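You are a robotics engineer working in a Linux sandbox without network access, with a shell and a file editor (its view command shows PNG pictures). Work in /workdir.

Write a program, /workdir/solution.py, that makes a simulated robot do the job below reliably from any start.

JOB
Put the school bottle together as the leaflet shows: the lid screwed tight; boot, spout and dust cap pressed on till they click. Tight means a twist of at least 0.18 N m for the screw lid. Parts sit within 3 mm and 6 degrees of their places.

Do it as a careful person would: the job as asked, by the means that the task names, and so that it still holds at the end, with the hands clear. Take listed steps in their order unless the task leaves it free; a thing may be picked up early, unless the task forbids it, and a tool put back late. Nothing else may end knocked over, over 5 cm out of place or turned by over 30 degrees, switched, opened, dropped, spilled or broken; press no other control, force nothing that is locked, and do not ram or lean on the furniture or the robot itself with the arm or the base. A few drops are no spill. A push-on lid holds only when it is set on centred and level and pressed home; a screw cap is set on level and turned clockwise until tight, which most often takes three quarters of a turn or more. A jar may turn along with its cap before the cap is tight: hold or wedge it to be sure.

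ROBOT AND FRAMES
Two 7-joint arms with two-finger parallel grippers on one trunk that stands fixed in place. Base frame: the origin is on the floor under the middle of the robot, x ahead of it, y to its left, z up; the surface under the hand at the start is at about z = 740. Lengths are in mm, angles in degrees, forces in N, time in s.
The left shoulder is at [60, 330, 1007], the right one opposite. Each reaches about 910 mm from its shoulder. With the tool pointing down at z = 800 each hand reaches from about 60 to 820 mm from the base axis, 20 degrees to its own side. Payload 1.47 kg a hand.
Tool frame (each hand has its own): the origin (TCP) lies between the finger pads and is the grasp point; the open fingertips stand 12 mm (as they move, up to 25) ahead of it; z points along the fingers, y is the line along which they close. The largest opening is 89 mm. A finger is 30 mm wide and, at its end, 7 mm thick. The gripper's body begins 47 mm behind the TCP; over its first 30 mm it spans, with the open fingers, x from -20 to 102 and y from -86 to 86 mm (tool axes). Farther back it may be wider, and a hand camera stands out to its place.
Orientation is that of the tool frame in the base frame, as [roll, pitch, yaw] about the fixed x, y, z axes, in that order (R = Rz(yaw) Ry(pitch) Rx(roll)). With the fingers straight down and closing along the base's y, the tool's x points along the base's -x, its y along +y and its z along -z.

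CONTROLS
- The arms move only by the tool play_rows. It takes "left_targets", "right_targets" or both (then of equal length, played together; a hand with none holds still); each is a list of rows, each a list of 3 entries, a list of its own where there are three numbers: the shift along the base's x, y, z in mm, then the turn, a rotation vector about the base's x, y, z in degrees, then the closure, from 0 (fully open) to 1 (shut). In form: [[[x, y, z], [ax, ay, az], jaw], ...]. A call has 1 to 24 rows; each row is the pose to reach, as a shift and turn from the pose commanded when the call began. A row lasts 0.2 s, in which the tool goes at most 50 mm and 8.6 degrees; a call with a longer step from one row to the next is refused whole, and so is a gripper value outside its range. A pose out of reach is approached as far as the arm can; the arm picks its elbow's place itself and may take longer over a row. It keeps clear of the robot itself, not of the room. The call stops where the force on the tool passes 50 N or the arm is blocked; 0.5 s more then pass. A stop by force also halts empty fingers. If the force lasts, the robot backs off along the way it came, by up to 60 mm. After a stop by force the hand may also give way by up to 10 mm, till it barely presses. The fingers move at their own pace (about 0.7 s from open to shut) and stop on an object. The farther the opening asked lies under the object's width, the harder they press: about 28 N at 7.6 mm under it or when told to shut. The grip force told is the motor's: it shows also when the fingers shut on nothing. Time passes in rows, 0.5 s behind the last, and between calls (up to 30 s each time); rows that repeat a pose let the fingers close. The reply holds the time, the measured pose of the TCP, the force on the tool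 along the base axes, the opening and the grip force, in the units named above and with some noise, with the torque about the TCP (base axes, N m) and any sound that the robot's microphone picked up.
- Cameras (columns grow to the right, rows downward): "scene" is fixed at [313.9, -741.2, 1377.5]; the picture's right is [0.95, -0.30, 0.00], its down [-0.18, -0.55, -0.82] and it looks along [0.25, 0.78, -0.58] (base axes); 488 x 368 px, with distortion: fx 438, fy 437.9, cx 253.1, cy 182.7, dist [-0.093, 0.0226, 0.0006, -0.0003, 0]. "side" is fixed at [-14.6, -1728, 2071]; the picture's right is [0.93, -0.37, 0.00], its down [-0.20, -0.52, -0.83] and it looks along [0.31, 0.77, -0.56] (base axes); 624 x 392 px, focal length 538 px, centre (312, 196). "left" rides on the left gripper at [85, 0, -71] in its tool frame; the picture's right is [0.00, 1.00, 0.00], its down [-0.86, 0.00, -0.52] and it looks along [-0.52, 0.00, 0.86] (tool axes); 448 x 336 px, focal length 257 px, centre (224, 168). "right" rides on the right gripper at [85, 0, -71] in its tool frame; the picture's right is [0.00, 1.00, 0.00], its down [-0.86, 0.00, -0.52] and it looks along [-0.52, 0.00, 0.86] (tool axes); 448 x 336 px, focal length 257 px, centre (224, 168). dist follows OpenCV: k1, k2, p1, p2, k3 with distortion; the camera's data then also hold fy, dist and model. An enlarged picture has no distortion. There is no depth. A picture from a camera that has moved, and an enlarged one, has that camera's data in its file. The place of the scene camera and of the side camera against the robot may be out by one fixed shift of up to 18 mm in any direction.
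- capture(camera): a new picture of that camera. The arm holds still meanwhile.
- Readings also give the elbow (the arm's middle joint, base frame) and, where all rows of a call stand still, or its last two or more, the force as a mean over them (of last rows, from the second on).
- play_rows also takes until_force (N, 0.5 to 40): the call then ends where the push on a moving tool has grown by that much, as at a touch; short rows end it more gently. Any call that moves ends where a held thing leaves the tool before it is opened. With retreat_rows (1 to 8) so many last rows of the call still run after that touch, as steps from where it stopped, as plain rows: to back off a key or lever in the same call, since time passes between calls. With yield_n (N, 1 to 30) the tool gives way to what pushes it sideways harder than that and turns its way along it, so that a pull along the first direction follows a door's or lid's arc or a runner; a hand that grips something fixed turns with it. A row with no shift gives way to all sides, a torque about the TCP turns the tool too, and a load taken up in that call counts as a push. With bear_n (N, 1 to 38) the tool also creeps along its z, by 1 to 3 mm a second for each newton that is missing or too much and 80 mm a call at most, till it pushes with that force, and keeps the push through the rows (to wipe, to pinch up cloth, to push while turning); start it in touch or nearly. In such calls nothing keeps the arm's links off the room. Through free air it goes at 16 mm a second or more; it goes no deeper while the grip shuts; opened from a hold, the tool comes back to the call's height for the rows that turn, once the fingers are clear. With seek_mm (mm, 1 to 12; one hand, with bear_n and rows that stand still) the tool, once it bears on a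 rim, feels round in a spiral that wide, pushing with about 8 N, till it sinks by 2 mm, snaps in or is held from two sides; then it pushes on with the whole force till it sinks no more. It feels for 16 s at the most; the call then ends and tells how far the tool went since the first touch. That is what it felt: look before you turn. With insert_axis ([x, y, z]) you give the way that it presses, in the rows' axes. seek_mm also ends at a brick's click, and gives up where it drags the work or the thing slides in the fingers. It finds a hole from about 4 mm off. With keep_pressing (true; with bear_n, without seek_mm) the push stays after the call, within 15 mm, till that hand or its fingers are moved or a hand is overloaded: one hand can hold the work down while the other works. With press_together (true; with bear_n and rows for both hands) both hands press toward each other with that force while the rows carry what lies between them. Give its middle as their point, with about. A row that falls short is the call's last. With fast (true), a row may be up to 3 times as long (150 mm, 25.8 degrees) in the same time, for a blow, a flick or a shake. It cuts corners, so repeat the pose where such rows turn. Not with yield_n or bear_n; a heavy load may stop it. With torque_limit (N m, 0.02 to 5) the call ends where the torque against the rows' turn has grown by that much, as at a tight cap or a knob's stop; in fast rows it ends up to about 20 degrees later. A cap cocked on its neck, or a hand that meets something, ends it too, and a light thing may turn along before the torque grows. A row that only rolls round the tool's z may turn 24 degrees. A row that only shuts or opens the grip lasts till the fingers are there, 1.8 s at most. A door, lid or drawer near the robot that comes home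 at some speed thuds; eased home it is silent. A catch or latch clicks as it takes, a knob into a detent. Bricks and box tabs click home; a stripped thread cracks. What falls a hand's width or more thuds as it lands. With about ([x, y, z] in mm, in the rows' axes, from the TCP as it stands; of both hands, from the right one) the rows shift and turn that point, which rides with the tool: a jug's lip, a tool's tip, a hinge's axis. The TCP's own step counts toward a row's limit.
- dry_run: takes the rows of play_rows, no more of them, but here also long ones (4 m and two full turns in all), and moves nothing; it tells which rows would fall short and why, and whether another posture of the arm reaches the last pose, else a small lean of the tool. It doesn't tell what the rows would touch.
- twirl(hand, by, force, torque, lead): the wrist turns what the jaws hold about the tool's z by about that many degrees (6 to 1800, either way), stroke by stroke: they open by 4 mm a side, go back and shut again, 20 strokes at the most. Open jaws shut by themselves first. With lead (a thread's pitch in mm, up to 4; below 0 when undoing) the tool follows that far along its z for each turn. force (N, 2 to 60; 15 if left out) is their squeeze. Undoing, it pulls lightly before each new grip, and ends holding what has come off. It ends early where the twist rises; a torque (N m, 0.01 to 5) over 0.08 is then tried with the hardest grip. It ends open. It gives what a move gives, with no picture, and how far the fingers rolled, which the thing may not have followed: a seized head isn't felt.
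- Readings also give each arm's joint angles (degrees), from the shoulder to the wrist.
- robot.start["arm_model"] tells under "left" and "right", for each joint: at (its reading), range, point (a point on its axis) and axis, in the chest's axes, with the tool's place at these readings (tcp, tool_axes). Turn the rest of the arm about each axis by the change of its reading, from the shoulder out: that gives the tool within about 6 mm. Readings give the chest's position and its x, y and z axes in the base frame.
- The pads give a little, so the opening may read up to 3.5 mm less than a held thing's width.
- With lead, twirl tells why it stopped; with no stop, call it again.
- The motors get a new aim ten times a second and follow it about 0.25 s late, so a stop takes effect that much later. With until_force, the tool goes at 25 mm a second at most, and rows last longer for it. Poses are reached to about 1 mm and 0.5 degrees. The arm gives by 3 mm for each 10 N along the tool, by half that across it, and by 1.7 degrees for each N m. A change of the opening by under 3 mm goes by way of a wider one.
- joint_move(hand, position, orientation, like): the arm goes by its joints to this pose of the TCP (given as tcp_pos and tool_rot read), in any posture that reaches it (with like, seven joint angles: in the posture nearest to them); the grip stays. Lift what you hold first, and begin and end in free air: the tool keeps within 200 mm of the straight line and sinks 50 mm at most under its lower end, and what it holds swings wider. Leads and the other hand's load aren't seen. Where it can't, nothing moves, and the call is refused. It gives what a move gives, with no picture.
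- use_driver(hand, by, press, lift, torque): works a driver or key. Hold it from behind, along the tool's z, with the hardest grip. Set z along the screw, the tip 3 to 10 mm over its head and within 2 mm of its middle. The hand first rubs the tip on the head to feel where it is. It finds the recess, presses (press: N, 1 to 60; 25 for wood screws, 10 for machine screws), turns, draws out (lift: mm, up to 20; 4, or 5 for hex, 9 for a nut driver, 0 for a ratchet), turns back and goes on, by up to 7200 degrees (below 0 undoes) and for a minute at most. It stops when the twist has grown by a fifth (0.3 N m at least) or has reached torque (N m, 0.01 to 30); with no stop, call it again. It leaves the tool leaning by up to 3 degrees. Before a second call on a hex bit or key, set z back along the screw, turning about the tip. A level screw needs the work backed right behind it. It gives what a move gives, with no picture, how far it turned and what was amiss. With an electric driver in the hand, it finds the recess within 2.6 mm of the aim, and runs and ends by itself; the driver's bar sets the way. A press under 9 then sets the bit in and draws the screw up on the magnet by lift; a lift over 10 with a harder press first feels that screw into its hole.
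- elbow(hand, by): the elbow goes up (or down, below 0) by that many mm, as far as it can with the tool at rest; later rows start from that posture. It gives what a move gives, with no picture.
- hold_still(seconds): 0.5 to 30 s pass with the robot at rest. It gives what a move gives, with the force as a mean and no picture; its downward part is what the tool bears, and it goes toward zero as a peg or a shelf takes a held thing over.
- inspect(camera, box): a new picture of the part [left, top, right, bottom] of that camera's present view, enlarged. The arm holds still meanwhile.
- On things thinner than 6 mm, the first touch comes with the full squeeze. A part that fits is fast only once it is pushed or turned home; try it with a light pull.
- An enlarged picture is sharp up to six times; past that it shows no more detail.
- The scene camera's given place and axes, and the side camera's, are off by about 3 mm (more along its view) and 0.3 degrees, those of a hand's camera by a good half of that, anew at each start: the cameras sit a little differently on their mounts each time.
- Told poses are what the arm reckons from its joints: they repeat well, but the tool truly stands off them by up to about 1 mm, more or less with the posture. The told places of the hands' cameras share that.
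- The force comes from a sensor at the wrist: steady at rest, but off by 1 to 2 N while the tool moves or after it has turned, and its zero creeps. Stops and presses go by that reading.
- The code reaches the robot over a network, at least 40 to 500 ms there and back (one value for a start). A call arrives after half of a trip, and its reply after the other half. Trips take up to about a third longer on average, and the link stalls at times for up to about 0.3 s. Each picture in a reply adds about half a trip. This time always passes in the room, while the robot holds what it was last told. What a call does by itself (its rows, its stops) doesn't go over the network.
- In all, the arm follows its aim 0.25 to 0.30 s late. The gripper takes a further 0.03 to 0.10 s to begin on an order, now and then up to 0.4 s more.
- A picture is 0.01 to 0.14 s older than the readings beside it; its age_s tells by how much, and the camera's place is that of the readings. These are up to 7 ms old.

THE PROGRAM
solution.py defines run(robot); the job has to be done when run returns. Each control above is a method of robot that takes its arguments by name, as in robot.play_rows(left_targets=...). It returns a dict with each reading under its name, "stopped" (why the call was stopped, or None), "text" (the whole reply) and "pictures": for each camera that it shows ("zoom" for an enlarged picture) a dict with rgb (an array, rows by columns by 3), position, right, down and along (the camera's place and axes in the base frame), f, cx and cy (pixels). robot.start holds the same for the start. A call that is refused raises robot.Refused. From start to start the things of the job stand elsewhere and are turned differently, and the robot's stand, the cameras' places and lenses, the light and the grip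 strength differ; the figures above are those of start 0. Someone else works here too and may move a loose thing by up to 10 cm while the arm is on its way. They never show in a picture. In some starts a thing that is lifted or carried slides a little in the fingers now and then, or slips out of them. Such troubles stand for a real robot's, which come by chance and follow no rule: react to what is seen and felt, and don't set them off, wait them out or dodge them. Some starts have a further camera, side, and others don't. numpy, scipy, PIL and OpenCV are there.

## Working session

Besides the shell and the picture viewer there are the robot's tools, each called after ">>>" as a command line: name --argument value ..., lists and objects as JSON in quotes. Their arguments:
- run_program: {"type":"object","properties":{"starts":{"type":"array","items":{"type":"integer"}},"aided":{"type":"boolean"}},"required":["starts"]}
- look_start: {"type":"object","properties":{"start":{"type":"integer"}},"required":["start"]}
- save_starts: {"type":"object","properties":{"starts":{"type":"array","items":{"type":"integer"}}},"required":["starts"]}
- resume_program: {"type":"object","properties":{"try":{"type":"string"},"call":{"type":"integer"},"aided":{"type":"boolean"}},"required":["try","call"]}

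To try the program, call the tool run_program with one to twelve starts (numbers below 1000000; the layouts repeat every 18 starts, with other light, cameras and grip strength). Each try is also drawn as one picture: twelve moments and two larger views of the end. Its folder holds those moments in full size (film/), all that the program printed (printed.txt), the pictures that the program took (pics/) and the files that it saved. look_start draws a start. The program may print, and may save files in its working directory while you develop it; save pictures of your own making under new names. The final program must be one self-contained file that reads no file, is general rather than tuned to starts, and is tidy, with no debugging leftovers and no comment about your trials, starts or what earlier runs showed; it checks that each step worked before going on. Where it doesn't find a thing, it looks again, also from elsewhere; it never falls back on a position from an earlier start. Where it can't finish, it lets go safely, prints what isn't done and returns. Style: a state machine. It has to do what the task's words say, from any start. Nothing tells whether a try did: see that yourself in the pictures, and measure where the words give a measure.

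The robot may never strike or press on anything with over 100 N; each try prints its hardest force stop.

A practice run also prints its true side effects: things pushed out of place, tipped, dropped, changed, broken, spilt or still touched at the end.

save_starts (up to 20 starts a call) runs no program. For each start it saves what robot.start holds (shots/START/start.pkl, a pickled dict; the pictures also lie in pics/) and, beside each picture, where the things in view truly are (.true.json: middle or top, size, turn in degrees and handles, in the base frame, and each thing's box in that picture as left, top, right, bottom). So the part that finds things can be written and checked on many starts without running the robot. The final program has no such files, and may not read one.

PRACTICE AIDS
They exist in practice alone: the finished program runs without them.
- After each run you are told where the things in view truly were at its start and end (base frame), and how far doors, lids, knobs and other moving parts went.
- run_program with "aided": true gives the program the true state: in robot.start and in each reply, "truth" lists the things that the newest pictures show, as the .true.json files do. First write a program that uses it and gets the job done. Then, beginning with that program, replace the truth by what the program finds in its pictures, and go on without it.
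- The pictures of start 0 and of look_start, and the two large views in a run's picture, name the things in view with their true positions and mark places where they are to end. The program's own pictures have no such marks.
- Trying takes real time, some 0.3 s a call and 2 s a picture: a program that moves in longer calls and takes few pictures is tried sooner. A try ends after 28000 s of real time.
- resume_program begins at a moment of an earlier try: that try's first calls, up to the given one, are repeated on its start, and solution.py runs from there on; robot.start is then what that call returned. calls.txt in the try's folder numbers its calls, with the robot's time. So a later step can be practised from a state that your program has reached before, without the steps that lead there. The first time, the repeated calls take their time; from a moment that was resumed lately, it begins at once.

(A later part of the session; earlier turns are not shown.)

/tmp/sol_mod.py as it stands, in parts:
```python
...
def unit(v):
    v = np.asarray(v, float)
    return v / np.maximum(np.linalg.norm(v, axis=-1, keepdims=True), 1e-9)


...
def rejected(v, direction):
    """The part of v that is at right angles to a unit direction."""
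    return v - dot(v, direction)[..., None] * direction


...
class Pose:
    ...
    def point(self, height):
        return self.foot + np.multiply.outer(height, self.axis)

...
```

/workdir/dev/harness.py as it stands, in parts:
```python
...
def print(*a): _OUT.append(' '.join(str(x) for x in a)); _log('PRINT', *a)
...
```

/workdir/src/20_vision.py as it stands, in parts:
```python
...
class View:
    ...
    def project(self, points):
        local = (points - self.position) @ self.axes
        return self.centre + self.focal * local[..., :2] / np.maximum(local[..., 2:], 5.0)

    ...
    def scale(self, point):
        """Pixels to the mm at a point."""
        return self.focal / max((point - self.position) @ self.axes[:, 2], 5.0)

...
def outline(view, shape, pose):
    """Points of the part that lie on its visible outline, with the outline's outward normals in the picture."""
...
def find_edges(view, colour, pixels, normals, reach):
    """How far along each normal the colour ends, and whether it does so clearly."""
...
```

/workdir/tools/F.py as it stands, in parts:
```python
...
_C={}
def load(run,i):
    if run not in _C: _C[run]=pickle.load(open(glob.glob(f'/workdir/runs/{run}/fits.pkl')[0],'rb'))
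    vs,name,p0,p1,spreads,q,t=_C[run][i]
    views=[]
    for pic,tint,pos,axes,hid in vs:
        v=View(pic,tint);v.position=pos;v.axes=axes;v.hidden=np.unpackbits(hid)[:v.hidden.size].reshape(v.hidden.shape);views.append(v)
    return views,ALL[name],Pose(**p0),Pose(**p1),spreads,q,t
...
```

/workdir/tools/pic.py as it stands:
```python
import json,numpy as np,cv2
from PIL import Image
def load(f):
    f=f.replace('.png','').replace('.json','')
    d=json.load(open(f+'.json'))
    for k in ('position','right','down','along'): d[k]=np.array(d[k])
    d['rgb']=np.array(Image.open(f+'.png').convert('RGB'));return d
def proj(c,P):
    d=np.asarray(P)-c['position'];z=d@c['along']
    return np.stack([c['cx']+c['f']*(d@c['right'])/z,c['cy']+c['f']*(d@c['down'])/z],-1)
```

```bash
cd /workdir && cat src/70_job.py
```

```text
# ---------------------------------------------------------------- the job

class State(Enum):
    SURVEY = auto()
    CALIBRATE = auto()
    PLAN = auto()
    APPROACH = auto()
    GRASP = auto()
    CARRY = auto()
    SET_ON = auto()
    CHECK = auto()
    STEADY = auto()
    SCREW = auto()
    PUT_DOWN = auto()
    RECOVER = auto()
    FIND_STACK = auto()
    GIVE_UP = auto()
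    FINISH = auto()
    END = auto()


# Where the hands look from: x, y, and the heading of the tool's x, which the camera looks away from.
STATIONS = (("left", 520, 230, 90), ("right", 520, -270, -90), ("right", 420, -140, -150), ("right", 600, -150, -40),
            ("right", 520, -230, 90), ("right", 480, -480, 90), ("left", 420, 110, 150), ("left", 600, 150, 40),
            ("left", 520, 190, -90), ("left", 480, 440, -90))
STATION_HEIGHT = 1100.0
GOOD_FIT = 0.55
SNAG_PUSH = 7.0  # a part that needs more than this on the way to its place has jammed
MOST_ATTEMPTS = 24  # plans, recoveries and searches at one step


class Job:
    def __init__(self, robot):
        self.link = Link(robot)
        self.arms = {side: Arm(self.link, side) for side in ("left", "right")}
        self.arm = self.arms["left"]  # the arm at work
        self.holder = None  # the arm that steadies the bottle
        self.scene = Scene()
        self.grip = None  # where the tool takes the part
        self.placing = None  # where the tool is when the part sits
        self.lid_tight = False
        self.finished = 0  # steps that are done and checked
        self.attempts = 0
        self.jams = 0  # with the present grip

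    def run(self):
        state = State.SURVEY
        while state is not State.END:
            if state in (State.PLAN, State.RECOVER, State.FIND_STACK):
                self.attempts += 1
                state = state if self.attempts <= MOST_ATTEMPTS else State.GIVE_UP
            try:
                state = getattr(self, state.name.lower())()
            except Setback as setback:
                print(f"{state.name}: {setback}")
                state = {State.GIVE_UP: State.FINISH, State.FINISH: State.END}.get(state, State.RECOVER)
        missing = ", ".join(step.part.name for step in STEPS[self.finished:])
        print(f"Not done: {missing}." if missing else "The bottle is put together.")

    @property
    def step(self):
        return STEPS[self.finished]

    # ------------------------------------------------------------ finding the parts

    def survey(self):
        """Looks over the table from one place after another until all loose parts are found."""
        scene, missing = self.scene, [step.part for step in STEPS[self.finished:]]
        for number, (side, x, y, yaw) in enumerate(STATIONS):
            if number >= 2 and not missing:
                break
            arm = self.take_turn(self.arms[side])
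            arm.open(FULL_OPENING)
            arm.travel(arm.eased(Tool(np.array([x, y, STATION_HEIGHT]), turned(yaw * UP) @ TOOL_DOWN)), scene.ceiling)
            view = arm.look()
            scene.note_table(view)
            for shape in list(missing):
                pose = self.spot(view, shape, shape.rests, beyond_edge=70 if number < 4 else 400)
                if pose:
                    scene.note_part(shape, pose)
                    missing.remove(shape)
        for shape in missing:
            scene.loose.pop(shape, None)
        if self.step.part in missing:
            self.attempts += MOST_ATTEMPTS // 2
            raise Setback(f"the {self.step.part.name} is nowhere to be seen")
        return State.PLAN if all(arm.calibrated for arm in self.arms.values()) else State.CALIBRATE

    def spot(self, view, shape, rests, beyond_edge=70):
        """The pose of a part that is somewhere in a wide view, proved in an enlarged picture."""
        def allowed(spot):
            return length((spot - view.position)[:2]) < 520 and self.scene.could_be_at(shape, spot, beyond_edge)

        for poses in guesses(view, shape, rests, allowed)[:3]:
            fit = identify(self.arm.look_at(shape, poses[0], margin=20), shape, poses)
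            if fit.quality > GOOD_FIT:
                return fit.pose
        return None

    def measure(self, shape, expected, doubt=8.0, least=GOOD_FIT):
        fit = refit([self.arm.look_at(shape, expected)], shape, expected, doubt)
        if fit.quality < least:
            raise Setback(f"the {shape.name} is not seen where it was")
        return fit.pose

    def calibrate(self):
        for arm in (self.arm, self.other(self.arm)):
            if not arm.calibrated:
                self.take_turn(arm)
                arm.mount, arm.calibrated = self.measure_mount(), True
        return State.SURVEY

    def measure_mount(self):
        """How the camera sits on the hand, from views of one part from all sides."""
        arm, scene = self.arm, self.scene
        first = 115 if arm.twist > 0 else -115
        stances = ((170, 40, first), (80, 10, first), (80, 10, 0), (80, 10, -first), (215, -20, -first))
        tours = [(shape, [choose_vantage(scene, arm, pose.point(shape.middle), *stance) for stance in stances])
                 for shape, pose in scene.loose.items() if shape in (BOOT, SEAL, LID, CAP) and pose.tilt < 2]
        tours.sort(key=lambda tour: sum(choice.cost for choice in tour[1]))
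        shape, tour = tours[self.attempts % len(tours)]
        views = []
        for choice in tour:
            self.go(best_of([choice], f"to look at the {shape.name}").tool)
            views.append(arm.look_at(shape, scene.loose[shape]))

        def remount(values):
            for view in views:
                view.remount(values[6:])

        spreads = (8, 8, 0.3, 0.05, 0.05, 0.05) + (2, 2, 3, 0.2, 0.2, 0.3)
        fit = fit_outline(views, shape, loosened(scene.loose[shape], 0), spreads, prepare=remount)
        if fit.quality < 0.75:
            raise Setback(f"the views of the {shape.name} do not agree")
        return fit.values[6:]

    # ------------------------------------------------------------ picking a part up

    def plan(self):
        scene, part = self.scene, self.step.part
        if part not in scene.loose or not all(arm.calibrated for arm in self.arms.values()):
            return State.SURVEY
        if part is BOOT:
            scene.site = choose_site(scene, self.arms.values(), BOOT)
            if length(scene.site - scene.loose[BOOT].foot) < 3:
                scene.fitted[BOOT] = scene.loose.pop(BOOT)
                return self.advance()
        choice = choose_grip(scene, [self.arm, self.other(self.arm)], self.step)
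        self.take_turn(choice.arm)
        self.grip = choice.tool
        return State.APPROACH

    def approach(self):
        """Lines up over the part and measures it from there."""
        self.arm.open(self.step.opening)
        self.arm.travel(self.arm.eased(self.grip.backed(STANDOFF)), self.scene.ceiling)
        return State.GRASP if self.aim_grip(doubt=8) else State.PLAN

    def aim_grip(self, doubt, **options):
        """Moves the planned grip to where the part is now seen; false if that is too far for the plan to hold."""
        part, old = self.step.part, self.grip
        expected = self.scene.loose[part]
        view = self.arm.look_at(part, expected, **options)
        fit = refit([view], part, expected, doubt)
        if fit.quality < 0.8 and part.lowest(expected) < TABLE_Z + 30:
            others = guesses(view, part, part.rests, lambda spot: length(spot - expected.point(part.middle)) < 40)
            fit = best_fit([fit] + [identify(view, part, poses) for poses in others[:1]])
        if fit.quality < (0.45 if part is BOTTLE else GOOD_FIT):
            raise Setback(f"the {part.name} is not seen where it was")
        self.scene.note_part(part, fit.pose)
        self.grip = old.holding(old.relative(expected), fit.pose)
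        return length(self.grip.position - old.position) < 8 and angle_between(expected.axis, fit.pose.axis) < 15

    def grasp(self):
        arm, step, scene, part = self.arm, self.step, self.scene, self.step.part
        near = self.grip.shifted(2.5 * (scene.loose[part].axis + UP))
        arm.move(near.backed(STANDOFF - 12))
        arm.move(near, stride=5, until_force=8)
        if not self.aim_grip(doubt=3, at_load=True):
            raise Setback(f"the {part.name} is not between the fingers")
        arm.move(self.grip)
        arm.settle(self.grip)
        arm.open(0)
        if not arm.grips(step.width):
            raise Setback(f"the fingers stopped at {arm.opening:.0f} mm, which is not the {part.name}'s width")
        seen = arm.tool.relative(scene.loose.pop(part))
        arm.held, arm.in_hand = part, replace(seen, foot=seen.foot * [1, 0, 1], axis=unit(seen.axis * [1, 0, 1]))
        self.jams = 0
        arm.move(arm.aim.shifted(26 * UP), stride=6)
        return State.CARRY

    # ------------------------------------------------------------ fitting it

    def carry(self):
        """Brings the part beside the top of the stack, and measures the stack from there."""
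        arm, step, scene = self.arm, self.step, self.scene
        choice = choose_placing(scene, arm, step, arm.in_hand)
        if choice.cost >= NEW_GRIP_COST:
            return State.PUT_DOWN
        self.placing = choice.tool
        if step.onto:
            if angle_between(self.placing.z, -UP) < 25:
                beside = self.over_stack().shifted(-50 * unit(rejected(self.placing.x, UP)))
            else:
                beside = self.vantage(110 - min(step.part.span, 35), 45)
            arm.follow(scene.low_route(arm, arm.eased(beside)))
            mark = SEEN_FROM_ABOVE.get(step.onto, step.onto)
            fit = refit([arm.look_at(mark, scene.fitted[step.onto])], mark, scene.fitted[step.onto])
            if fit.quality < GOOD_FIT:
                return State.FIND_STACK
            scene.move_site(fit.pose.point(mark.middle))
        return State.SET_ON

    def set_on(self):
        arm, step, scene = self.arm, self.step, self.scene
        arm.follow(scene.low_route(arm, self.over_stack()))
        self.measure_load()
        arm.move(self.over_stack(6))
        arm.settle(self.over_stack(6))
        unloaded = arm.push
        gap = self.lower(self.placing, step.push)
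        if step.clicks and not self.link.heard_click():
            self.prove_by_pull(unloaded)
        elif gap > 9 and not step.clicks:
            raise Setback(f"the {step.part.name} stops {gap:.0f} mm above its place")
        arm.release(step.opening, STANDOFF)
        return State.CHECK

    def over_stack(self, gap=22):
        """The tool's pose that has the part's foot that far above the stack."""
        self.placing = self.placing.holding(self.arm.in_hand, self.scene.seated(self.step.seat))
        return self.placing.shifted(UP * (self.scene.stack_top + gap - TABLE_Z - self.step.seat))

    def measure_load(self):
        """Follows a part that has slid or turned between the pads."""
        arm, part, tool = self.arm, self.step.part, self.arm.tool
        expected = tool.carried(arm.in_hand)
        pose_of = loosened(expected, self.step.grip_low + 5, tool.rotation)
        spreads = (4, 0.5, 4, 3 if part.height < 10 else 0.5, 4, 0.5)
        fit = fit_outline([arm.look_at(part, expected, at_load=True)], part, pose_of, spreads)
        slid = np.abs((fit.pose.foot - expected.foot) @ tool.rotation)
        if fit.quality > 0.45 and (slid[0] > 1.2 or slid[2] > 1.8 or abs(fit.values[4]) > 3.8):
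            arm.in_hand = tool.relative(fit.pose)

    def lower(self, goal, push):
        """Goes down in small steps until the load is felt to sit or heard to click; tells how far above the goal."""
        arm = self.arm
        start, unloaded = arm.tool.position[2], arm.push
        for _ in range(80):
            gap = arm.tool.position[2] - goal.position[2]
            if self.link.heard_click() or arm.push - unloaded > (push if gap < 3.5 + push / 12 else SNAG_PUSH):
                return gap
            if gap < -8:
                break
            entering = arm.tool.position[2] > start - 14
            arm.nudge(goal, lowering=2.0 if entering else np.clip(gap - 14, 1.5, 15))
        raise Setback(f"nothing is felt under the {arm.held.name}")

    def prove_by_pull(self, unloaded):
        """Where no click was heard: a part that is fast brings the bottle's weight along."""
        arm, pressed = self.arm, self.arm.tool
        arm.move(pressed.shifted(5 * UP), stride=2)
        if self.step.part is BOTTLE or arm.push > unloaded - 1.3:
            raise Setback(f"the {self.step.part.name} has not clicked")
        arm.move(pressed, stride=2)
        self.link.sounds += "click"

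    def check(self):
        """Looks from two places whether the part sits where it belongs."""
        arm, step, scene, part = self.arm, self.step, self.scene, self.step.part
        shape = SEEN_FROM_ABOVE.get(part, part)
        expected = scene.seated(LID_TIGHT_SEAT if part is LID and self.lid_tight else step.seat)
        views = []
        for aside in (0, 70):
            self.go(self.vantage(max(expected.foot[2] + part.height - scene.stack_top, 0) + 55, aside))
            views.append(arm.look_at(shape, expected, margin=14))
        fit = fit_outline(views, shape, loosened(expected, shape.middle), (4, 4, 4, 4, 4, 0.01))
        if fit.quality < 0.7:
            fit = best_fit([fit, fit_askew(views, shape, expected)])
        if fit.quality < GOOD_FIT:
            return State.FIND_STACK
        pose = replace(fit.pose, loop=loop_direction(views[-1], fit.pose)) if part is RING else fit.pose
        off = pose.point(shape.middle) - expected.point(shape.middle)
        in_place = abs(off[2]) < 2.5 and length(off) < 8 and pose.tilt < 5.5
        if not (self.link.heard_click() if step.clicks else in_place):
            print(f"CHECK: the {part.name} is loose, {off[2]:.1f} mm above its place and tilted by {pose.tilt:.0f}")
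            scene.note_part(part, pose)
            return State.PLAN
        scene.move_site(pose.point(shape.middle))
        scene.fitted[part] = scene.seated(expected.foot[2] - TABLE_Z, pose.loop)
        return State.STEADY if part is LID and not self.lid_tight else self.advance()

    def advance(self):
        self.finished += 1
        self.attempts, self.link.sounds = 0, ""
        return State.PLAN if self.finished < len(STEPS) else State.FINISH

    # ------------------------------------------------------------ screwing the lid

    def steady(self):
        """One hand takes the bottle from the side, so that it cannot turn along with the lid."""
        choice = choose_hold(self.scene, self.arms.values())
        arm = self.take_turn(choice.arm)
        arm.open(FULL_OPENING)
        arm.travel(choice.tool.backed(1.5 * STANDOFF), self.scene.ceiling)
        if length(self.measure(BOTTLE, self.scene.fitted[BOTTLE], least=0.3).foot - self.scene.fitted[BOTTLE].foot) > 8:
            raise Setback("the bottle is not seen where it was")
        self.holder = arm
        arm.move(choice.tool, stride=5, until_force=8)
        arm.settle(choice.tool)
        arm.open(0)
        if not arm.grips(STEP_OF[BOTTLE].width):
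            raise Setback("the steadying hand has not got the bottle")
        self.arm = self.other(arm)
        return State.SCREW

    def screw(self):
        arm, scene, step = self.arm, self.scene, self.step
        tools = grips_around(scene.fitted[LID], step.width, step.grip_low, 0)
        grip = cheapest(scene, arm, tools, 0.0, step.opening, scene.obstacles(*scene.fitted), twist=60).tool
        arm.open(step.opening)
        arm.travel(arm.eased(grip.backed(STANDOFF)), scene.ceiling + 40)
        pose = self.measure(LID, scene.fitted[LID])
        grip = grip.shifted(at_height(pose.foot - scene.site, 0))
        scene.move_site(pose.foot)
        arm.move(grip.backed(45))
        arm.move(grip, stride=5, until_force=8)
        arm.settle(grip)
        for _ in range(3):
            if self.link.call("twirl", hand=arm.side, by=720, torque=TIGHTENING_TORQUE, lead=THREAD_PITCH)["stopped"]:
                break
        arm.aim = arm.tool
        torque = self.try_lid()
        if torque < PROOF_TORQUE:
            raise Setback(f"the lid bears only {torque:.2f} N m")
        print(f"The lid bears {torque:.2f} N m.")
        self.lid_tight = True
        arm.release(step.opening, STANDOFF)
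        self.let_bottle_go()
        del scene.fitted[LID]
        return State.CHECK

    def try_lid(self):
        """The twist that the lid bears when it is turned on by a few degrees."""
        arm = self.arm
        unloaded, torque = arm.reading("ft_torque")[2], 0.0
        arm.open(0)
        for _ in range(8):
            if torque > PROOF_TORQUE or not arm.grips(STEP_OF[LID].width):
                break
            arm.move(Tool(arm.aim.position, turned(-0.7 * UP) @ arm.aim.rotation))
            torque = arm.reading("ft_torque")[2] - unloaded
        return torque

    def let_bottle_go(self):
        holder = self.holder
        self.park(self.other(holder))
        self.arm, self.holder = holder, None
        holder.release(FULL_OPENING, 1.5 * STANDOFF)

    # ------------------------------------------------------------ when something has gone wrong

    def recover(self):
        """Gets the hands clear, with the part if they still have it."""
        arm, scene, part = self.arm, self.scene, self.step.part
        arm.aim = arm.tool
        if arm.has_load:
            self.jams += 1
            arm.follow(scene.low_route(arm, arm.aim)[:1])
            self.measure_load()
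            return State.CARRY if self.jams < 3 else State.PUT_DOWN
        arm.release(max(arm.opening, self.step.opening), STANDOFF if arm.tool.position[2] < scene.ceiling + 60 else 0)
        if self.holder:
            self.let_bottle_go()
        scene.fitted.pop(part, None)
        return State.CHECK if scene.fitted and part not in scene.loose else State.FIND_STACK

    def find_stack(self):
        """Finds the stack again; the part in work may be on it, in the hand or lying about."""
        arm, scene, step = self.arm, self.scene, self.step
        if scene.fitted:
            old = scene.site
            scene.move_site(self.search_stack())
            if not arm.held and step.part not in scene.loose and length(scene.site - old) > 5:
                return State.CHECK
        return State.CARRY if arm.held else State.SURVEY

    def search_stack(self):
        steps = STEPS[:self.finished + (not self.arm.held)]
        top = at_height(self.scene.site, self.scene.stack_top)
        for point in top + 50 * bearing(np.array([60, 180, 300])):
            self.go(choose_vantage(self.scene, self.arm, point, 160, 60).tool)
            view = self.arm.look()
            for step in reversed(steps):
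                fitted = self.scene.fitted.get(step.part)
                pose = self.spot(view, step.part, ((0, fitted.foot[2] - TABLE_Z if fitted else step.seat),))
                if pose:
                    return pose.foot
        raise Setback("the parts that are put together are not seen standing")

    def put_down(self):
        """Lays the held part on a free spot, from where it can be taken anew."""
        arm, scene, step = self.arm, self.scene, self.step
        resting = choose_resting(scene, arm, choose_site(scene, self.arms.values(), step.part)).tool
        arm.follow(scene.low_route(arm, resting.shifted(20 * UP)))
        self.lower(resting, 1.5)
        scene.note_part(step.part, resting.carried(arm.in_hand))
        arm.release(step.opening, STANDOFF)
        return State.PLAN

    def give_up(self):
        if self.arm.has_load:
            self.put_down()
        else:
            self.recover()
        return State.FINISH

    def finish(self):
        for arm in (self.arm, self.other(self.arm)):
            self.park(arm)
        return State.END

    # ------------------------------------------------------------ getting about

    def other(self, arm):
        return self.arms["right" if arm.side == "left" else "left"]

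    def park(self, arm):
        place = np.array([300.0, 470.0 * arm.sign, 1080.0])
        if length(arm.tool.position - place) > 60:
            yaw = heading(place - arm.shoulder) + np.clip(arm.twist, -100, 100)
            arm.travel(Tool(place, turned(yaw * UP) @ TOOL_DOWN), self.scene.ceiling)
        if arm.wound_up:
            arm.unwind()

    def take_turn(self, arm):
        """Only one arm is over the table at a time."""
        self.park(self.other(arm))
        if arm.wound_up:
            self.park(arm)
        self.arm = arm
        return arm

    def vantage(self, distance, aside):
        top = at_height(self.scene.site, self.scene.stack_top)
        return best_of([choose_vantage(self.scene, self.arm, top, distance, aside)], "to look at the stack").tool

    def go(self, goal):
        """Moves the hand: straight where that is short and clear, else over the top."""
        arm = self.arm
        path = arm.route(arm.tool, goal, stride=15)
        if length(goal.position - arm.tool.position) < 170 \
                and self.scene.clearance(path, arm.boxes, self.scene.obstacles()).min() > 12:
            arm.move(goal)
            arm.raise_elbow()
        else:
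            arm.travel(goal, self.scene.ceiling)


def run(robot):
    Job(robot).run()
```

```bash
cd /workdir && cat dev/harness.py tools/build.sh tools/ev.sh tools/F.py; ls dev tools runs/020 runs/020/* | head -80
```

```text
# ======== development harness
import pickle as _pk, time as _tm, traceback as _tb
np.set_printoptions(precision=1, suppress=True, linewidth=220)
_LOG = []; _FITS = []; _T = {}; _N = [0, 0]; _SEEN = {}
_NAMES = {'boot': 'bottle boot', 'lid': 'screw lid', 'spout': 'drinking spout', 'straw': 'drinking straw', 'bottle': 'school bottle', "bottle's mouth": 'school bottle', "straw's flange": 'drinking straw'}
def _log(*a): _LOG.append(' '.join(str(x) for x in a))
_call0 = Link.call
def _call(self, control, **kw):
    r = _call0(self, control, **kw); _N[0] += 1
    if control in ('capture', 'inspect'):
        _N[1] += 1
        for p in r['pictures'].values(): p['n'] = _N[0]
        for t in r.get('truth', ()):
            if 'centre' not in t: continue
            _T[t['name']] = t
        return r
    side = kw.get('hand') or ('left' if 'left_targets' in kw else 'right')
    extra = [x[:200] for x in r['text'].split('\n') if not x.startswith(('left_', 'left j', 'right_', 'right j', 'chest', 'clock'))]
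    _log(f"    #{_N[0]} t{r['clock']} {side[0]} {control[:5]}{len(kw.get(side + '_targets', ()))}", r[side + '_tcp_pos'], r[side + '_tool_rot'], 'w', r[side + '_width'], 'g', r[side + '_grip_force'], 'F', r[side + '_contact_force'], 'Tz', r[side + '_ft_torque'][2], 'q', [int(q) for q in r[side + '_joint angles']], *(['!!'] + extra if extra else []))
    return r
Link.call = _call
_view0 = View.__init__
def _view(self, picture, *a):
    _view0(self, picture, *a); self.picture = picture
View.__init__ = _view
_fit0 = fit_outline
def fit_outline(views, shape, pose_of, spreads, *a, **kw):
    f = _fit0(views, shape, pose_of, spreads, *a, **kw); t = _T.get(_NAMES.get(shape.name, shape.name)); err = ''
    if t:
        full = {MOUTH: BOTTLE, FLANGE: STRAW}.get(shape, shape); c = np.array(t['centre'])
        if shape is RING: c = c - 14 * bearing(t['yaw'])
        err = f"err {f.pose.point(full.middle) - c} true tilt {t['tilt']}"
    _log(f"  fit{len(_FITS)} #{_N[0]} {shape.name} q{f.quality:.2f} n{f.count} at {f.pose.point(shape.middle)} tilt {f.pose.tilt:.1f} d {f.values}", err)
    _FITS.append(([(v.picture, v.tint, v.position, v.axes, np.packbits(v.hidden)) for v in views], shape.name, vars(pose_of(np.zeros(len(spreads)))), vars(f.pose), spreads, f.quality, t))
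    return f
def _wrap(name):
    f0 = getattr(Job, name)
    def f(self):
        _log(name.upper(), STEPS[min(self.finished, 7)].part.name, self.arm.side, f"#{_N[0]} t{self.link.readings['clock']}")
        return f0(self)
    setattr(Job, name, f)
for _s in State:
    if _s is not State.END: _wrap(_s.name.lower())
_print = print; _OUT = []
def print(*a): _OUT.append(' '.join(str(x) for x in a)); _log('PRINT', *a)
def _finish():
    import collections
    _print('; '.join(f"{k[:90]}{' x%d' % n if n > 1 else ''}" for k, n in collections.Counter(_OUT).items()))
    open('log.txt', 'w').write('\n'.join(_LOG) + '\n'); _pk.dump(_FITS, open('fits.pkl', 'wb'))
def run(robot):
    try: Job(robot).run()
    except Exception: _log(_tb.format_exc()); _print(_tb.format_exc()[-250:])
    _finish()
#!/bin/bash
cd /workdir; if [ "$1" = final ]; then cat src/*.py > solution.py; else cat src/*.py dev/harness.py $@ > solution.py; fi; python3 -c "import ast;ast.parse(open('solution.py').read())" && wc -l solution.py
#!/bin/bash
# ev.sh run_start pattern before [after] [nth]: log lines around the nth match
d=/workdir/runs/$(printf %03d ${1%_*})_start${1#*_}; n=$(grep -n -- "$2" $d/log.txt | sed -n "${5:-1}p" | cut -d: -f1); [ -z "$n" ] && n=$(wc -l < $d/log.txt)
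echo "== $1"; sed -n "$((n>$3?n-$3:1)),$((n+${4:-0}))p" $d/log.txt | sed 's/^ *//; s/, / /g; s/play_//; s/  */ /g; s/ Tz [-0-9.]* q \[[-0-9 ]*\]//; s/ t[0-9.]* / /; s/ g [0-9.]* / /' | cut -c1-190
from S import *
ALL={s.name:s for s in (BOOT,BOTTLE,RING,STRAW,SEAL,LID,SPOUT,CAP,MOUTH,FLANGE)}
_C={}
def load(run,i):
    if run not in _C: _C[run]=pickle.load(open(glob.glob(f'/workdir/runs/{run}/fits.pkl')[0],'rb'))
    vs,name,p0,p1,spreads,q,t=_C[run][i]
    views=[]
    for pic,tint,pos,axes,hid in vs:
        v=View(pic,tint);v.position=pos;v.axes=axes;v.hidden=np.unpackbits(hid)[:v.hidden.size].reshape(v.hidden.shape);views.append(v)
    return views,ALL[name],Pose(**p0),Pose(**p1),spreads,q,t
if __name__=='__main__':
    ims=[];like='-l' in sys.argv
    for a in sys.argv[1:]:
        if a[0]=='-':continue
        run,idx=a.split(':');n,s=run.split('_');run=f'{int(n):03d}_start{s}'
        for i in idx.split(','):
            views,sh,p0,p1,sp,q,t=load(run,int(i))
            for v in views:
                im=overlay(v,sh,p1,text=f'{a.split(":")[0]}:{i} {sh.name} q{q:.2f}')
                for p in v.project(outline(v,sh,p0)[0])[::3]: cv2.circle(im,tuple(int(x) for x in p),1,(255,255,255),-1)
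                ims.append(im)
                if like: ims.append(overlay(v,sh,None,like=True))
    sheet(ims,cols=min(len(ims),3 if len(ims) in (3,5,6,9) and not like else 4),scale=1 if len(ims)<4 else .75)
dev:
e1.py
e2.py
e3.py
e4.py
e5.py
e6.py
e7.py
e8.py
e9.py
harness.py
lib0.py
lib1.py
src_v0
x1.py

tools:
F.py
S.py
build.sh
colstat.py
ed.py
ev.sh
mont.py
pic.py
pics.sh
prof.py
seg.sh
t1.py
t2.py
t3.py
t4.py
t5.py
t6.py
t7.py
t8.py
truth.pyls: cannot access 'runs/020': No such file or directory
ls: cannot access 'runs/020/*': No such file or directory
```

```bash
cd /workdir && tools/ev.sh 20_4 PUT_DOWN 30 3 1 | cut -c1-260
```

```text
== 20_4
#335 l 5 [474.4 -42.3 1007.2] [179.7 -0.2 29.6] w 45.1 F [0.1 0.3 -0.3]
CHECK spout left #335 t514.3
#336 l 2 [474.5 -42.8 995.3] [-179.7 -0.2 39.9] w 45.1 F [-0.1 0.3 0.1]
#338 l 2 [421.4 -87.9 995.5] [-179.8 -0.3 39.9] w 45.1 F [0.2 0.6 0.0]
fit74 #339 spout q0.99 n302 at [474.3 -43.3 923.9] tilt 0.3 d [-0.1 -0.2 -0.3 -0.3 -0. 0. ] err [-0.7 -0.3 -0.1] true tilt 0
PLAN dust cap left #339 t517.2
APPROACH dust cap left #339 t517.2
#340 l 1 [421.1 -88.1 995.4] [-179.8 -0.2 39.8] w 67.3 F [0.3 0.6 -0.4]
#341 l 5 [582.6 -61.2 981.0] [176.5 6.5 29.6] w 67.3 F [-0.1 0.0 -0.1]
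#342 l 4 [583.3 -59.8 850.8] [180.0 8.0 30.1] w 67.3 F [0.1 0.1 -0.3]
fit75 #343 dust cap q0.64 n212 at [572.3 -66.9 763.7] tilt 0.0 d [-0.8 -0.6 -0.1 0. 0. -0. ] err [ 0.3 -0.9 -0.3] true tilt 0
fit76 #343 dust cap q0.63 n213 at [572.3 -66.9 763.7] tilt 0.0 d [-0.2 -0.3 -0.1 0. 0. 0. ] err [ 0.3 -0.9 -0.3] true tilt 0
fit77 #343 dust cap q0.36 n219 at [574.9 -66.4 761.4] tilt 93.1 d [-1.3 -0.5 -3.6 -1. 2.9 -2.1] err [ 2.9 -0.4 -2.6] true tilt 0
fit78 #343 dust cap q0.78 n233 at [572.4 -66.9 758.8] tilt 179.0 d [-3.3 -2.1 -5. 0.5 -0.9 0. ] err [ 0.4 -0.9 -5.2] true tilt 0
PLAN dust cap left #343 t523.6
APPROACH dust cap left #343 t523.6
#344 l 1 [583.2 -59.8 850.8] [180.0 8.0 30.1] w 67.3 F [0.0 0.1 -0.6]
#345 l 4 [583.7 -60.1 998.1] [176.3 6.4 29.8] w 67.3 F [0.3 0.6 -0.7]
#346 l 20 [601.2 -17.4 998.8] [-179.6 -44.1 -120.2] w 67.3 F [-0.6 1.8 -0.4]
#347 l 5 [600.7 -17.3 815.8] [-179.5 -44.2 -120.3] w 67.3 F [-0.5 1.8 0.0]
#348 l elbow0 [600.8 -17.0 816.1] [-179.5 -44.1 -120.3] w 67.3 F [-0.7 1.6 -0.1] !! left hand out of reach approached as far as the arm can: row 1
fit79 #349 dust cap q0.89 n193 at [572.2 -67.1 757.3] tilt 179.5 d [-0.2 -0.3 -1.5 -0.1 0.8 0. ] err [ 0.2 -1.1 -6.7] true tilt 0
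GRASP dust cap left #349 t536.8
#350 l 1 [596.8 -24.6 804.3] [-180.0 -44.5 -119.9] w 67.3 F [-0.7 1.6 0.1]
#351 l 12 [577.2 -59.7 763.8] [-179.9 -44.5 -120.0] w 67.3 F [0.6 0.8 1.2]
fit80 #352 dust cap q0.93 n120 at [572.1 -67. 757.6] tilt 179.6 d [-0.1 0.2 0.3 -0.3 0.4 0. ] err [ 0.1 -1. -6.4] true tilt 0
#353 l 1 [576.7 -59.0 763.9] [179.8 -45.0 -119.8] w 67.3 F [-0.1 -0.3 0.9]
#354 l 1 [578.4 -58.2 766.3] [-180.0 -45.0 -119.7] w 49.6 F [0.0 2.4 4.7]
#355 l 5 [576.2 -59.3 789.4] [179.4 -45.1 -119.4] w 49.6 F [-0.1 0.0 -0.7]
CARRY dust cap left #355 t546.7
PUT_DOWN dust cap left #355 t546.7
PRINT PUT_DOWN: no hand finds room or reach to put the dust cap down
RECOVER dust cap left #355 t546.7
#356 l 1 [576.2 -58.8 813.5] [179.4 -45.1 -119.4] w 49.6 F [-0.3 0.3 -0.3]
```

```bash
cd /workdir/tools && python3 F.py 20_4:75,78,79,80
```

```text
(no output)
```

View /workdir/view/a.png

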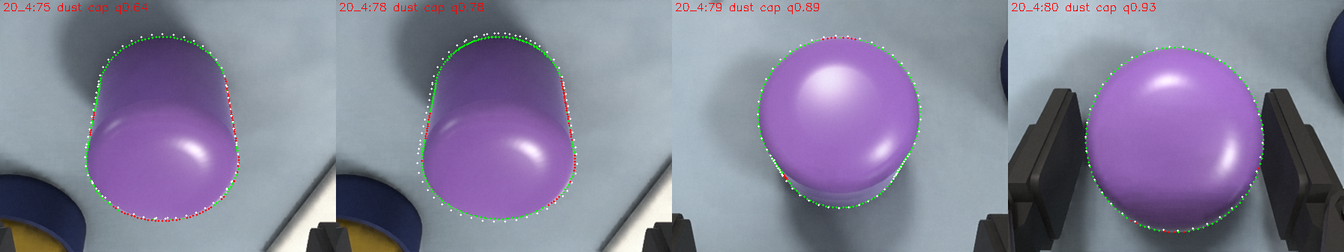

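```bash
cd /workdir/tools && cat S.py && python3 F.py 20_4:75,79 && grep -h "dust cap q" ../runs/020_start*/log.txt | awk '{print $2,$5,$6,$11,$12,$13}' | head -70 | column -c 200
```

```text
import glob,sys,types
_src=''.join(open(f).read() for f in sorted(glob.glob('/workdir/src/*.py')))
open('/tmp/sol_mod.py','w').write(_src);sys.path.insert(0,'/tmp')
from sol_mod import *
import sol_mod as M
import pickle,time,json
from PIL import Image
np.set_printoptions(precision=2,suppress=True,linewidth=200)
SH={'bottle boot':BOOT,'carry ring':RING,'sealing ring':SEAL,'screw lid':LID,'drinking spout':SPOUT,'dust cap':CAP,'drinking straw':STRAW,'school bottle':BOTTLE}
def overlay(view,shape,pose,like=False,text=''):
    im=view.rgb.astype(np.uint8).copy()
    if like: im=np.repeat((view.likeness(shape.colour)*255).astype(np.uint8)[...,None],3,2)
    if pose is not None:
        pts,n=outline(view,shape,pose)
        if len(pts):
            px=view.project(pts);off,ok=find_edges(view,shape.colour,px,n,3)
            for p,o,k in zip(px,off,ok): cv2.circle(im,tuple(int(round(x)) for x in p),1,(0,255,0) if k and abs(o)<1.6 else (255,0,0),-1)
    cv2.putText(im,text,(3,14),0,.5,(255,0,0),1)
    return im
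def sheet(ims,cols=4,scale=1.,out='/workdir/view/a.png'):
    h=max(i.shape[0] for i in ims);w=max(i.shape[1] for i in ims);rows=-(-len(ims)//cols)
    M_=np.zeros((h*rows,w*cols,3),np.uint8)
    for k,i in enumerate(ims): M_[k//cols*h:k//cols*h+i.shape[0],k%cols*w:k%cols*w+i.shape[1]]=i
    Image.fromarray(M_).resize((int(w*cols*scale),int(h*rows*scale)),Image.LANCZOS).save(out)bash: column: command not found
```

View /workdir/view/a.png

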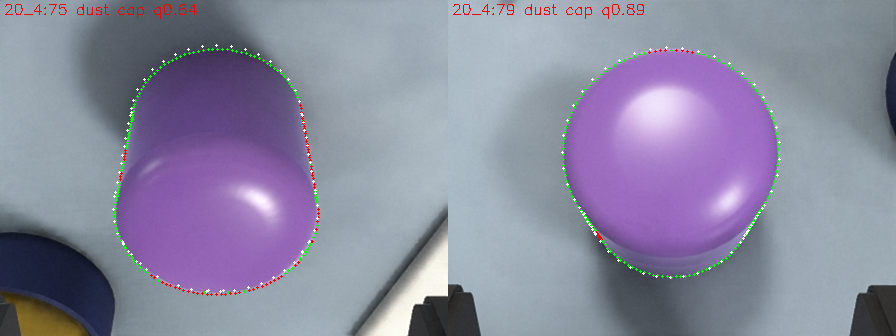

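```bash
cd /workdir/tools && cat prof.py | head -60; cat > t9.py <<'E'
from F import *
import collections
name=sys.argv[1]
rows=collections.defaultdict(list);qs=[]
for d in sorted(glob.glob('/workdir/runs/020_start*'))+sorted(glob.glob('/workdir/runs/019_start*')):
    run=d.split('/')[-1]
    if not glob.glob(d+'/fits.pkl'): continue
    load(run,0)
    import F
    for i,f in enumerate(F._C[run]):
        if f[1]!=name or f[5]<0.55: continue
        views,sh,p0,p1,sp,q,t=load(run,i)
        if p1.tilt>20: continue
        qs.append(round(q,2))
        for v in views:
            pts,n=outline(v,sh,p1)
            if not len(pts): continue
            px=v.project(pts);off,ok=find_edges(v,sh.colour,px,n,5)
            s=v.scale(p1.point(sh.middle))
            h=(pts-p1.foot)@p1.axis
            # 3d outward normal
            ray=unit(pts-v.position); n3=n@v.axes[:,:2].T; n3=unit(rejected(n3,ray))
            el=np.degrees(np.arcsin(n3@p1.axis))
            for e,hh,o,k in zip(el,h,off,ok):
                if k: rows[(int(round(e/10)*10), int(hh//12*12) if abs(e)<5 else -1)].append(o/s)
    F._C.clear()
print(np.percentile(qs,[0,5,10,25,50,75]),len(qs))
for k in sorted(rows): print(k,len(rows[k]),np.percentile(rows[k],[10,25,50,75,90]))
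E
python3 t9.py "dust cap"
```

```text
import sys;sys.path.insert(0,'/workdir/tools')
from pic import *
from scipy import ndimage as ni
from scipy.optimize import least_squares
def hough(c,xy,rs,zs,z0=740):
    im=cv2.GaussianBlur(c['rgb'].astype(np.float32),(0,0),1.0)
    gx=np.gradient(im,axis=1);gy=np.gradient(im,axis=0)
    a0=np.arctan2(c['position'][1]-xy[1],c['position'][0]-xy[0])
    a=a0+np.linspace(-1.35,1.35,60)
    R,Z,A=np.meshgrid(rs,zs,a,indexing='ij')
    uv=proj(c,np.stack([xy[0]+R*np.cos(A),xy[1]+R*np.sin(A),Z+z0],-1))-.5
    t=np.gradient(uv,axis=2);t/=np.linalg.norm(t,axis=-1,keepdims=True)
    s=0
    for k in range(3):
        s=s+(ni.map_coordinates(gx[...,k],[uv[...,1],uv[...,0]],order=1)*t[...,1]-ni.map_coordinates(gy[...,k],[uv[...,1],uv[...,0]],order=1)*t[...,0])**2
    return np.log1p(np.sqrt(s)).mean(-1)
def centre(c,pts,r,z):
    def f(p):
        a=np.linspace(0,2*np.pi,2000);uv=proj(c,np.stack([p[0]+(r or p[2])*np.cos(a),p[1]+(r or p[2])*np.sin(a),0*a+z],-1))
        return [np.linalg.norm(uv-q,axis=1).min() for q in pts]
    u=np.mean(pts,0);d=c['along']+c['right']*(u[0]-c['cx'])/c['f']+c['down']*(u[1]-c['cy'])/c['f'];P=c['position']+d*(z-c['position'][2])/d[2]
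    return least_squares(f,[P[0],P[1],8],diff_step=1e-4).x
def report(f,pts,top,rmax,zr):
    c=load(f);x=centre(c,np.array(pts,float),None,740+top);print(f,x.round(2))
    rs=np.arange(2,rmax,.2);zs=np.arange(zr[0],zr[1],.2);H=hough(c,x,rs,zs)
    m=(H==ni.maximum_filter(H,9));i,j=np.nonzero(m);o=np.argsort(-H[i,j])[:14]
    print([(round(rs[i[k]],1).item(),round(zs[j[k]],1).item(),round(H[i[k],j[k]].item(),2)) for k in o])
if __name__=='__main__':
    d='/workdir/runs/004_start0/pics/'
    report(d+'006_zoom',[(87,196),(360,196),(223,96),(223,297)],26,35,(-3,30))
    report(d+'033_zoom',[(128,227),(316,227),(222,202),(222,256)],146,31,(90,150))
    report(d+'042_zoom',[(201,229),(267,229),(234,208),(234,251)],41,29,(-3,45))
    report(d+'047_zoom',[(208,254),(240,254),(224,245),(224,262)],31,17,(-3,35))
    report(d+'052_zoom',[(135,240),(317,240),(226,190),(226,290)],48,28,(-3,52))
[0.57 0.64 0.68 0.78 0.91 0.95] 126
(-50, -1) 33 [0.03 0.07 0.12 0.19 0.2 ]
(-40, -1) 150 [-0.18 -0.15 -0.    0.13  0.18]
(-30, -1) 1176 [-0.3  -0.2  -0.06 -0.    0.04]
(-20, -1) 2583 [-0.21 -0.13 -0.05  0.01  0.06]
(-10, -1) 2529 [-0.2  -0.13 -0.05  0.01  0.1 ]
(0, -12) 1032 [-0.32 -0.09  0.    0.09  0.2 ]
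(0, 0) 3693 [-0.48 -0.1   0.    0.08  0.16]
(0, 12) 2599 [-0.54 -0.31  0.01  0.1   0.17]
(0, 24) 2511 [-0.79 -0.5  -0.17  0.07  0.18]
(0, 36) 2843 [-0.34 -0.21 -0.06  0.08  0.2 ]
(10, -1) 2812 [-0.53 -0.33 -0.17 -0.04  0.12]
(20, -1) 3869 [-0.33 -0.12  0.01  0.17  0.31]
(30, -1) 4337 [-0.43 -0.24 -0.06  0.12  0.32]
(40, -1) 2262 [-0.61 -0.39 -0.23 -0.03  0.15]
(50, -1) 1201 [-0.49 -0.17 -0.01  0.11  0.2 ]
(60, -1) 498 [-0.83 -0.39 -0.17 -0.08 -0.02]
```

```bash
cd /workdir && tools/ev.sh 20_8 "slipped out" 6 32 1 | cut -c1-200; grep -n "carry ring q" runs/020_start8/log.txt | cut -c1-170 | sed -n 5,16p
```

```text
== 20_8
RECOVER carry ring right #387 t539.3
#388 r 1 [520.2 -269.9 1100.1] [-179.8 0.0 -89.8] w 88.7 F [0.1 0.5 0.3]
#389 r 1 [520.2 -270.0 1100.0] [-179.8 0.0 -89.8] w 88.7 F [-0.2 0.4 0.2]
#390 r 1 [520.2 -270.0 1100.0] [-179.8 0.0 -89.8] w 88.7 F [-0.2 0.4 0.3]
FINISH carry ring right #390 t544.3
#391 r 8 [299.0 -469.5 1079.5] [179.8 0.0 -127.8] w 88.7 F [0.0 0.4 0.5]
PRINT Not done: carry ring straw sealing ring lid spout dust cap.
163:  fit55 #130 carry ring q0.92 n144 at [ 487.4 -137.8  761.5] tilt 0.0 d [-0.5 -0.1  0.  -0.   0.  -0. ] err [-0.2 -0.2 -0.5] true tilt 0
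167:  fit56 #133 carry ring q0.92 n144 at [ 487.5 -137.8  761.5] tilt 0.0 d [ 0.1  0.   0.  -0.   0.   0. ] err [-0.1 -0.2 -0.5] true tilt 0
181:  fit57 #145 carry ring q0.00 n236 at [483.6 231.6 870.8] tilt 0.0 d [0. 0. 0. 0. 0. 0.] err [  2.8 371.9 113.8] true tilt 20
182:  fit58 #145 carry ring q0.00 n235 at [483.6 231.6 876.8] tilt 0.0 d [0. 0. 0. 0. 0. 0.] err [  2.8 371.9 119.8] true tilt 20
183:  fit59 #145 carry ring q0.00 n248 at [483.6 231.6 876.8] tilt 18.0 d [0. 0. 0. 0. 0. 0.] err [  2.8 371.9 119.8] true tilt 20
184:  fit60 #145 carry ring q0.00 n275 at [483.6 231.6 876.8] tilt 18.0 d [0. 0. 0. 0. 0. 0.] err [  2.8 371.9 119.8] true tilt 20
185:  fit61 #145 carry ring q0.00 n278 at [483.6 231.6 876.8] tilt 18.0 d [0. 0. 0. 0. 0. 0.] err [  2.8 371.9 119.8] true tilt 20
186:  fit62 #145 carry ring q0.00 n251 at [483.6 231.6 876.8] tilt 18.0 d [0. 0. 0. 0. 0. 0.] err [  2.8 371.9 119.8] true tilt 20
187:  fit63 #145 carry ring q0.00 n236 at [483.6 231.6 886.8] tilt 0.0 d [0. 0. 0. 0. 0. 0.] err [  2.8 371.9 129.8] true tilt 20
188:  fit64 #145 carry ring q0.00 n249 at [483.6 231.6 886.8] tilt 18.0 d [0. 0. 0. 0. 0. 0.] err [  2.8 371.9 129.8] true tilt 20
189:  fit65 #145 carry ring q0.00 n276 at [483.6 231.6 886.8] tilt 18.0 d [0. 0. 0. 0. 0. 0.] err [  2.8 371.9 129.8] true tilt 20
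190:  fit66 #145 carry ring q0.00 n276 at [483.6 231.6 886.8] tilt 18.0 d [0. 0. 0. 0. 0. 0.] err [  2.8 371.9 129.8] true tilt 20
```

```bash
cd /workdir && sed -n 163,180p runs/020_start8/log.txt | sed 's/^ *//; s/, / /g; s/play_//; s/  */ /g; s/ Tz [-0-9.]* q \[[-0-9 ]*\]//' | cut -c1-220; grep -n "carry ring q0.[1-9]" runs/020_start8/log.txt | cut -c1-170 | sed -n 5,12p; grep -n -m3 "boot q" runs/020_start8/log.txt | cut -c1-150; grep -n "^[A-Z]" runs/020_start8/log.txt | head -12
```

```text
fit55 #130 carry ring q0.92 n144 at [ 487.4 -137.8 761.5] tilt 0.0 d [-0.5 -0.1 0. -0. 0. -0. ] err [-0.2 -0.2 -0.5] true tilt 0
GRASP carry ring left #130 t198.2
#131 t199.8 l 1 [488.0 -138.1 842.9] [-179.9 -0.1 9.9] w 71.3 g 0.0 F [-0.1 0.0 0.5]
#132 t203.0 l 12 [487.4 -138.5 784.3] [-179.8 -0.1 9.9] w 71.3 g 0.0 F [-0.2 0.1 0.0]
fit56 #133 carry ring q0.92 n144 at [ 487.5 -137.8 761.5] tilt 0.0 d [ 0.1 0. 0. -0. 0. 0. ] err [-0.1 -0.2 -0.5] true tilt 0
#134 t204.7 l 1 [487.8 -138.5 779.2] [-179.9 -0.1 9.9] w 71.3 g 0.2 F [-0.3 0.1 0.1]
#135 t205.6 l 1 [488.1 -137.4 779.4] [-179.8 -0.1 9.9] w 71.3 g 0.1 F [0.0 0.3 0.3]
#136 t207.6 l 1 [488.1 -137.5 779.5] [-179.9 -0.1 9.9] w 53.6 g 27.4 F [0.0 0.2 0.3]
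#137 t210.1 l 5 [487.8 -137.4 805.9] [-179.9 -0.1 9.9] w 0.0 g 14.8 F [-0.2 0.4 -0.3] !! stopped in row 5 (left hand): the held thing left the tool; the commanded pose is now the measured one
PRINT GRASP: stopped in row 5 (left hand): the held thing left the tool
RECOVER carry ring left #137 t210.1
#138 t211.2 l 1 [487.9 -137.4 805.9] [-179.9 -0.1 9.9] w 0.0 g 15.4 F [0.1 0.2 -0.4]
#139 t212.8 l 1 [487.9 -137.5 805.9] [-179.9 -0.1 9.9] w 71.3 g 0.0 F [0.5 0.2 -0.2]
#140 t214.7 l 5 [487.9 -137.6 875.8] [180.0 -0.1 9.9] w 71.3 g 0.2 F [0.3 -0.1 0.0]
CHECK carry ring left #140 t214.7
#141 t216.0 l 2 [486.7 -138.0 928.6] [-179.9 -0.1 9.9] w 71.3 g 0.2 F [0.1 0.4 -0.1]
#142 t218.9 l 10 [483.4 231.9 945.4] [-179.9 0.1 50.0] w 71.3 g 0.0 F [0.1 0.1 -0.3]
#144 t220.6 l 2 [428.8 187.1 945.4] [-179.9 -0.2 40.1] w 71.3 g 0.0 F [-0.2 0.2 -0.1]
163:  fit55 #130 carry ring q0.92 n144 at [ 487.4 -137.8  761.5] tilt 0.0 d [-0.5 -0.1  0.  -0.   0.  -0. ] err [-0.2 -0.2 -0.5] true tilt 0
167:  fit56 #133 carry ring q0.92 n144 at [ 487.5 -137.8  761.5] tilt 0.0 d [ 0.1  0.   0.  -0.   0.   0. ] err [-0.1 -0.2 -0.5] true tilt 0
199:  fit69 #154 carry ring q0.31 n143 at [ 477.7 -145.7  761.4] tilt 0.0 d [ 2.6  0.1 -0.   0.   0.   0. ] err [-3.  -5.4  4.4] true tilt 20
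200:  fit70 #154 carry ring q0.29 n145 at [ 476.9 -163.8  744.1] tilt 0.0 d [ 3.7  1.7  0.  -0.  -0.   0. ] err [ -3.9 -23.5 -12.9] true tilt 20
217:  fit84 #164 carry ring q0.56 n146 at [ 480.3 -139.3  761.4] tilt 0.0 d [ 0.8 -0.1 -0.   0.  -0.  -0. ] err [-0.4  1.1  4.4] true tilt 20
218:  fit85 #164 carry ring q0.48 n144 at [ 478.6 -132.   744. ] tilt 0.0 d [ 0.7 -2.1 -0.   0.   0.  -0. ] err [ -2.2   8.4 -13. ] true tilt 20
226:  fit86 #170 carry ring q0.44 n144 at [ 478.9 -141.2  761.4] tilt 0.0 d [-1.4 -1.9  0.   0.  -0.  -0. ] err [-1.8 -0.8  4.4] true tilt 20
227:  fit87 #170 carry ring q0.37 n145 at [ 478.8 -141.2  761.5] tilt 0.0 d [ 0.7  0.3  0.  -0.  -0.   0. ] err [-1.9 -0.9  4.5] true tilt 20
7:  fit0 #7 boot q1.00 n178 at [479.1 142.3 752.8] tilt 0.0 d [-0.1  0.  -0.  -0.  -0.  -0. ] err [ 1.1 -3.7 -0.2] true tilt 0
8:  fit1 #7 boot q0.19 n193 at [482.6 149.5 772.2] tilt 90.5 d [ 1.4 -2.5  0.1  0.5 -0.2 -3. ] err [ 4.6  3.5 19.2] true tilt 0
45:  fit20 #42 boot q1.00 n835 at [478.4 145.4 752.8] tilt 0.0 d [-0.7  3.  -0.  -0.  -0.   0.  -0.2 -1.2 -1.7 -0.  -0.1  0.2] err [ 0.4 -0.6 -0.2] tr
1:SURVEY boot left #0 t0.0
30:CALIBRATE boot right #19 t29.8
46:SURVEY boot left #42 t70.2
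72:PLAN boot right #58 t94.6
73:PLAN bottle right #58 t94.6
76:APPROACH bottle right #60 t100.5
80:GRASP bottle right #63 t106.5
91:CARRY bottle right #71 t119.4
95:FIND_STACK bottle right #74 t123.7
98:CARRY bottle right #77 t125.8
99:PUT_DOWN bottle right #77 t125.8
108:PLAN bottle right #85 t137.8
```

```bash
cd /workdir/tools && python3 F.py 20_8:55,84,86
```

```text
(no output)
```

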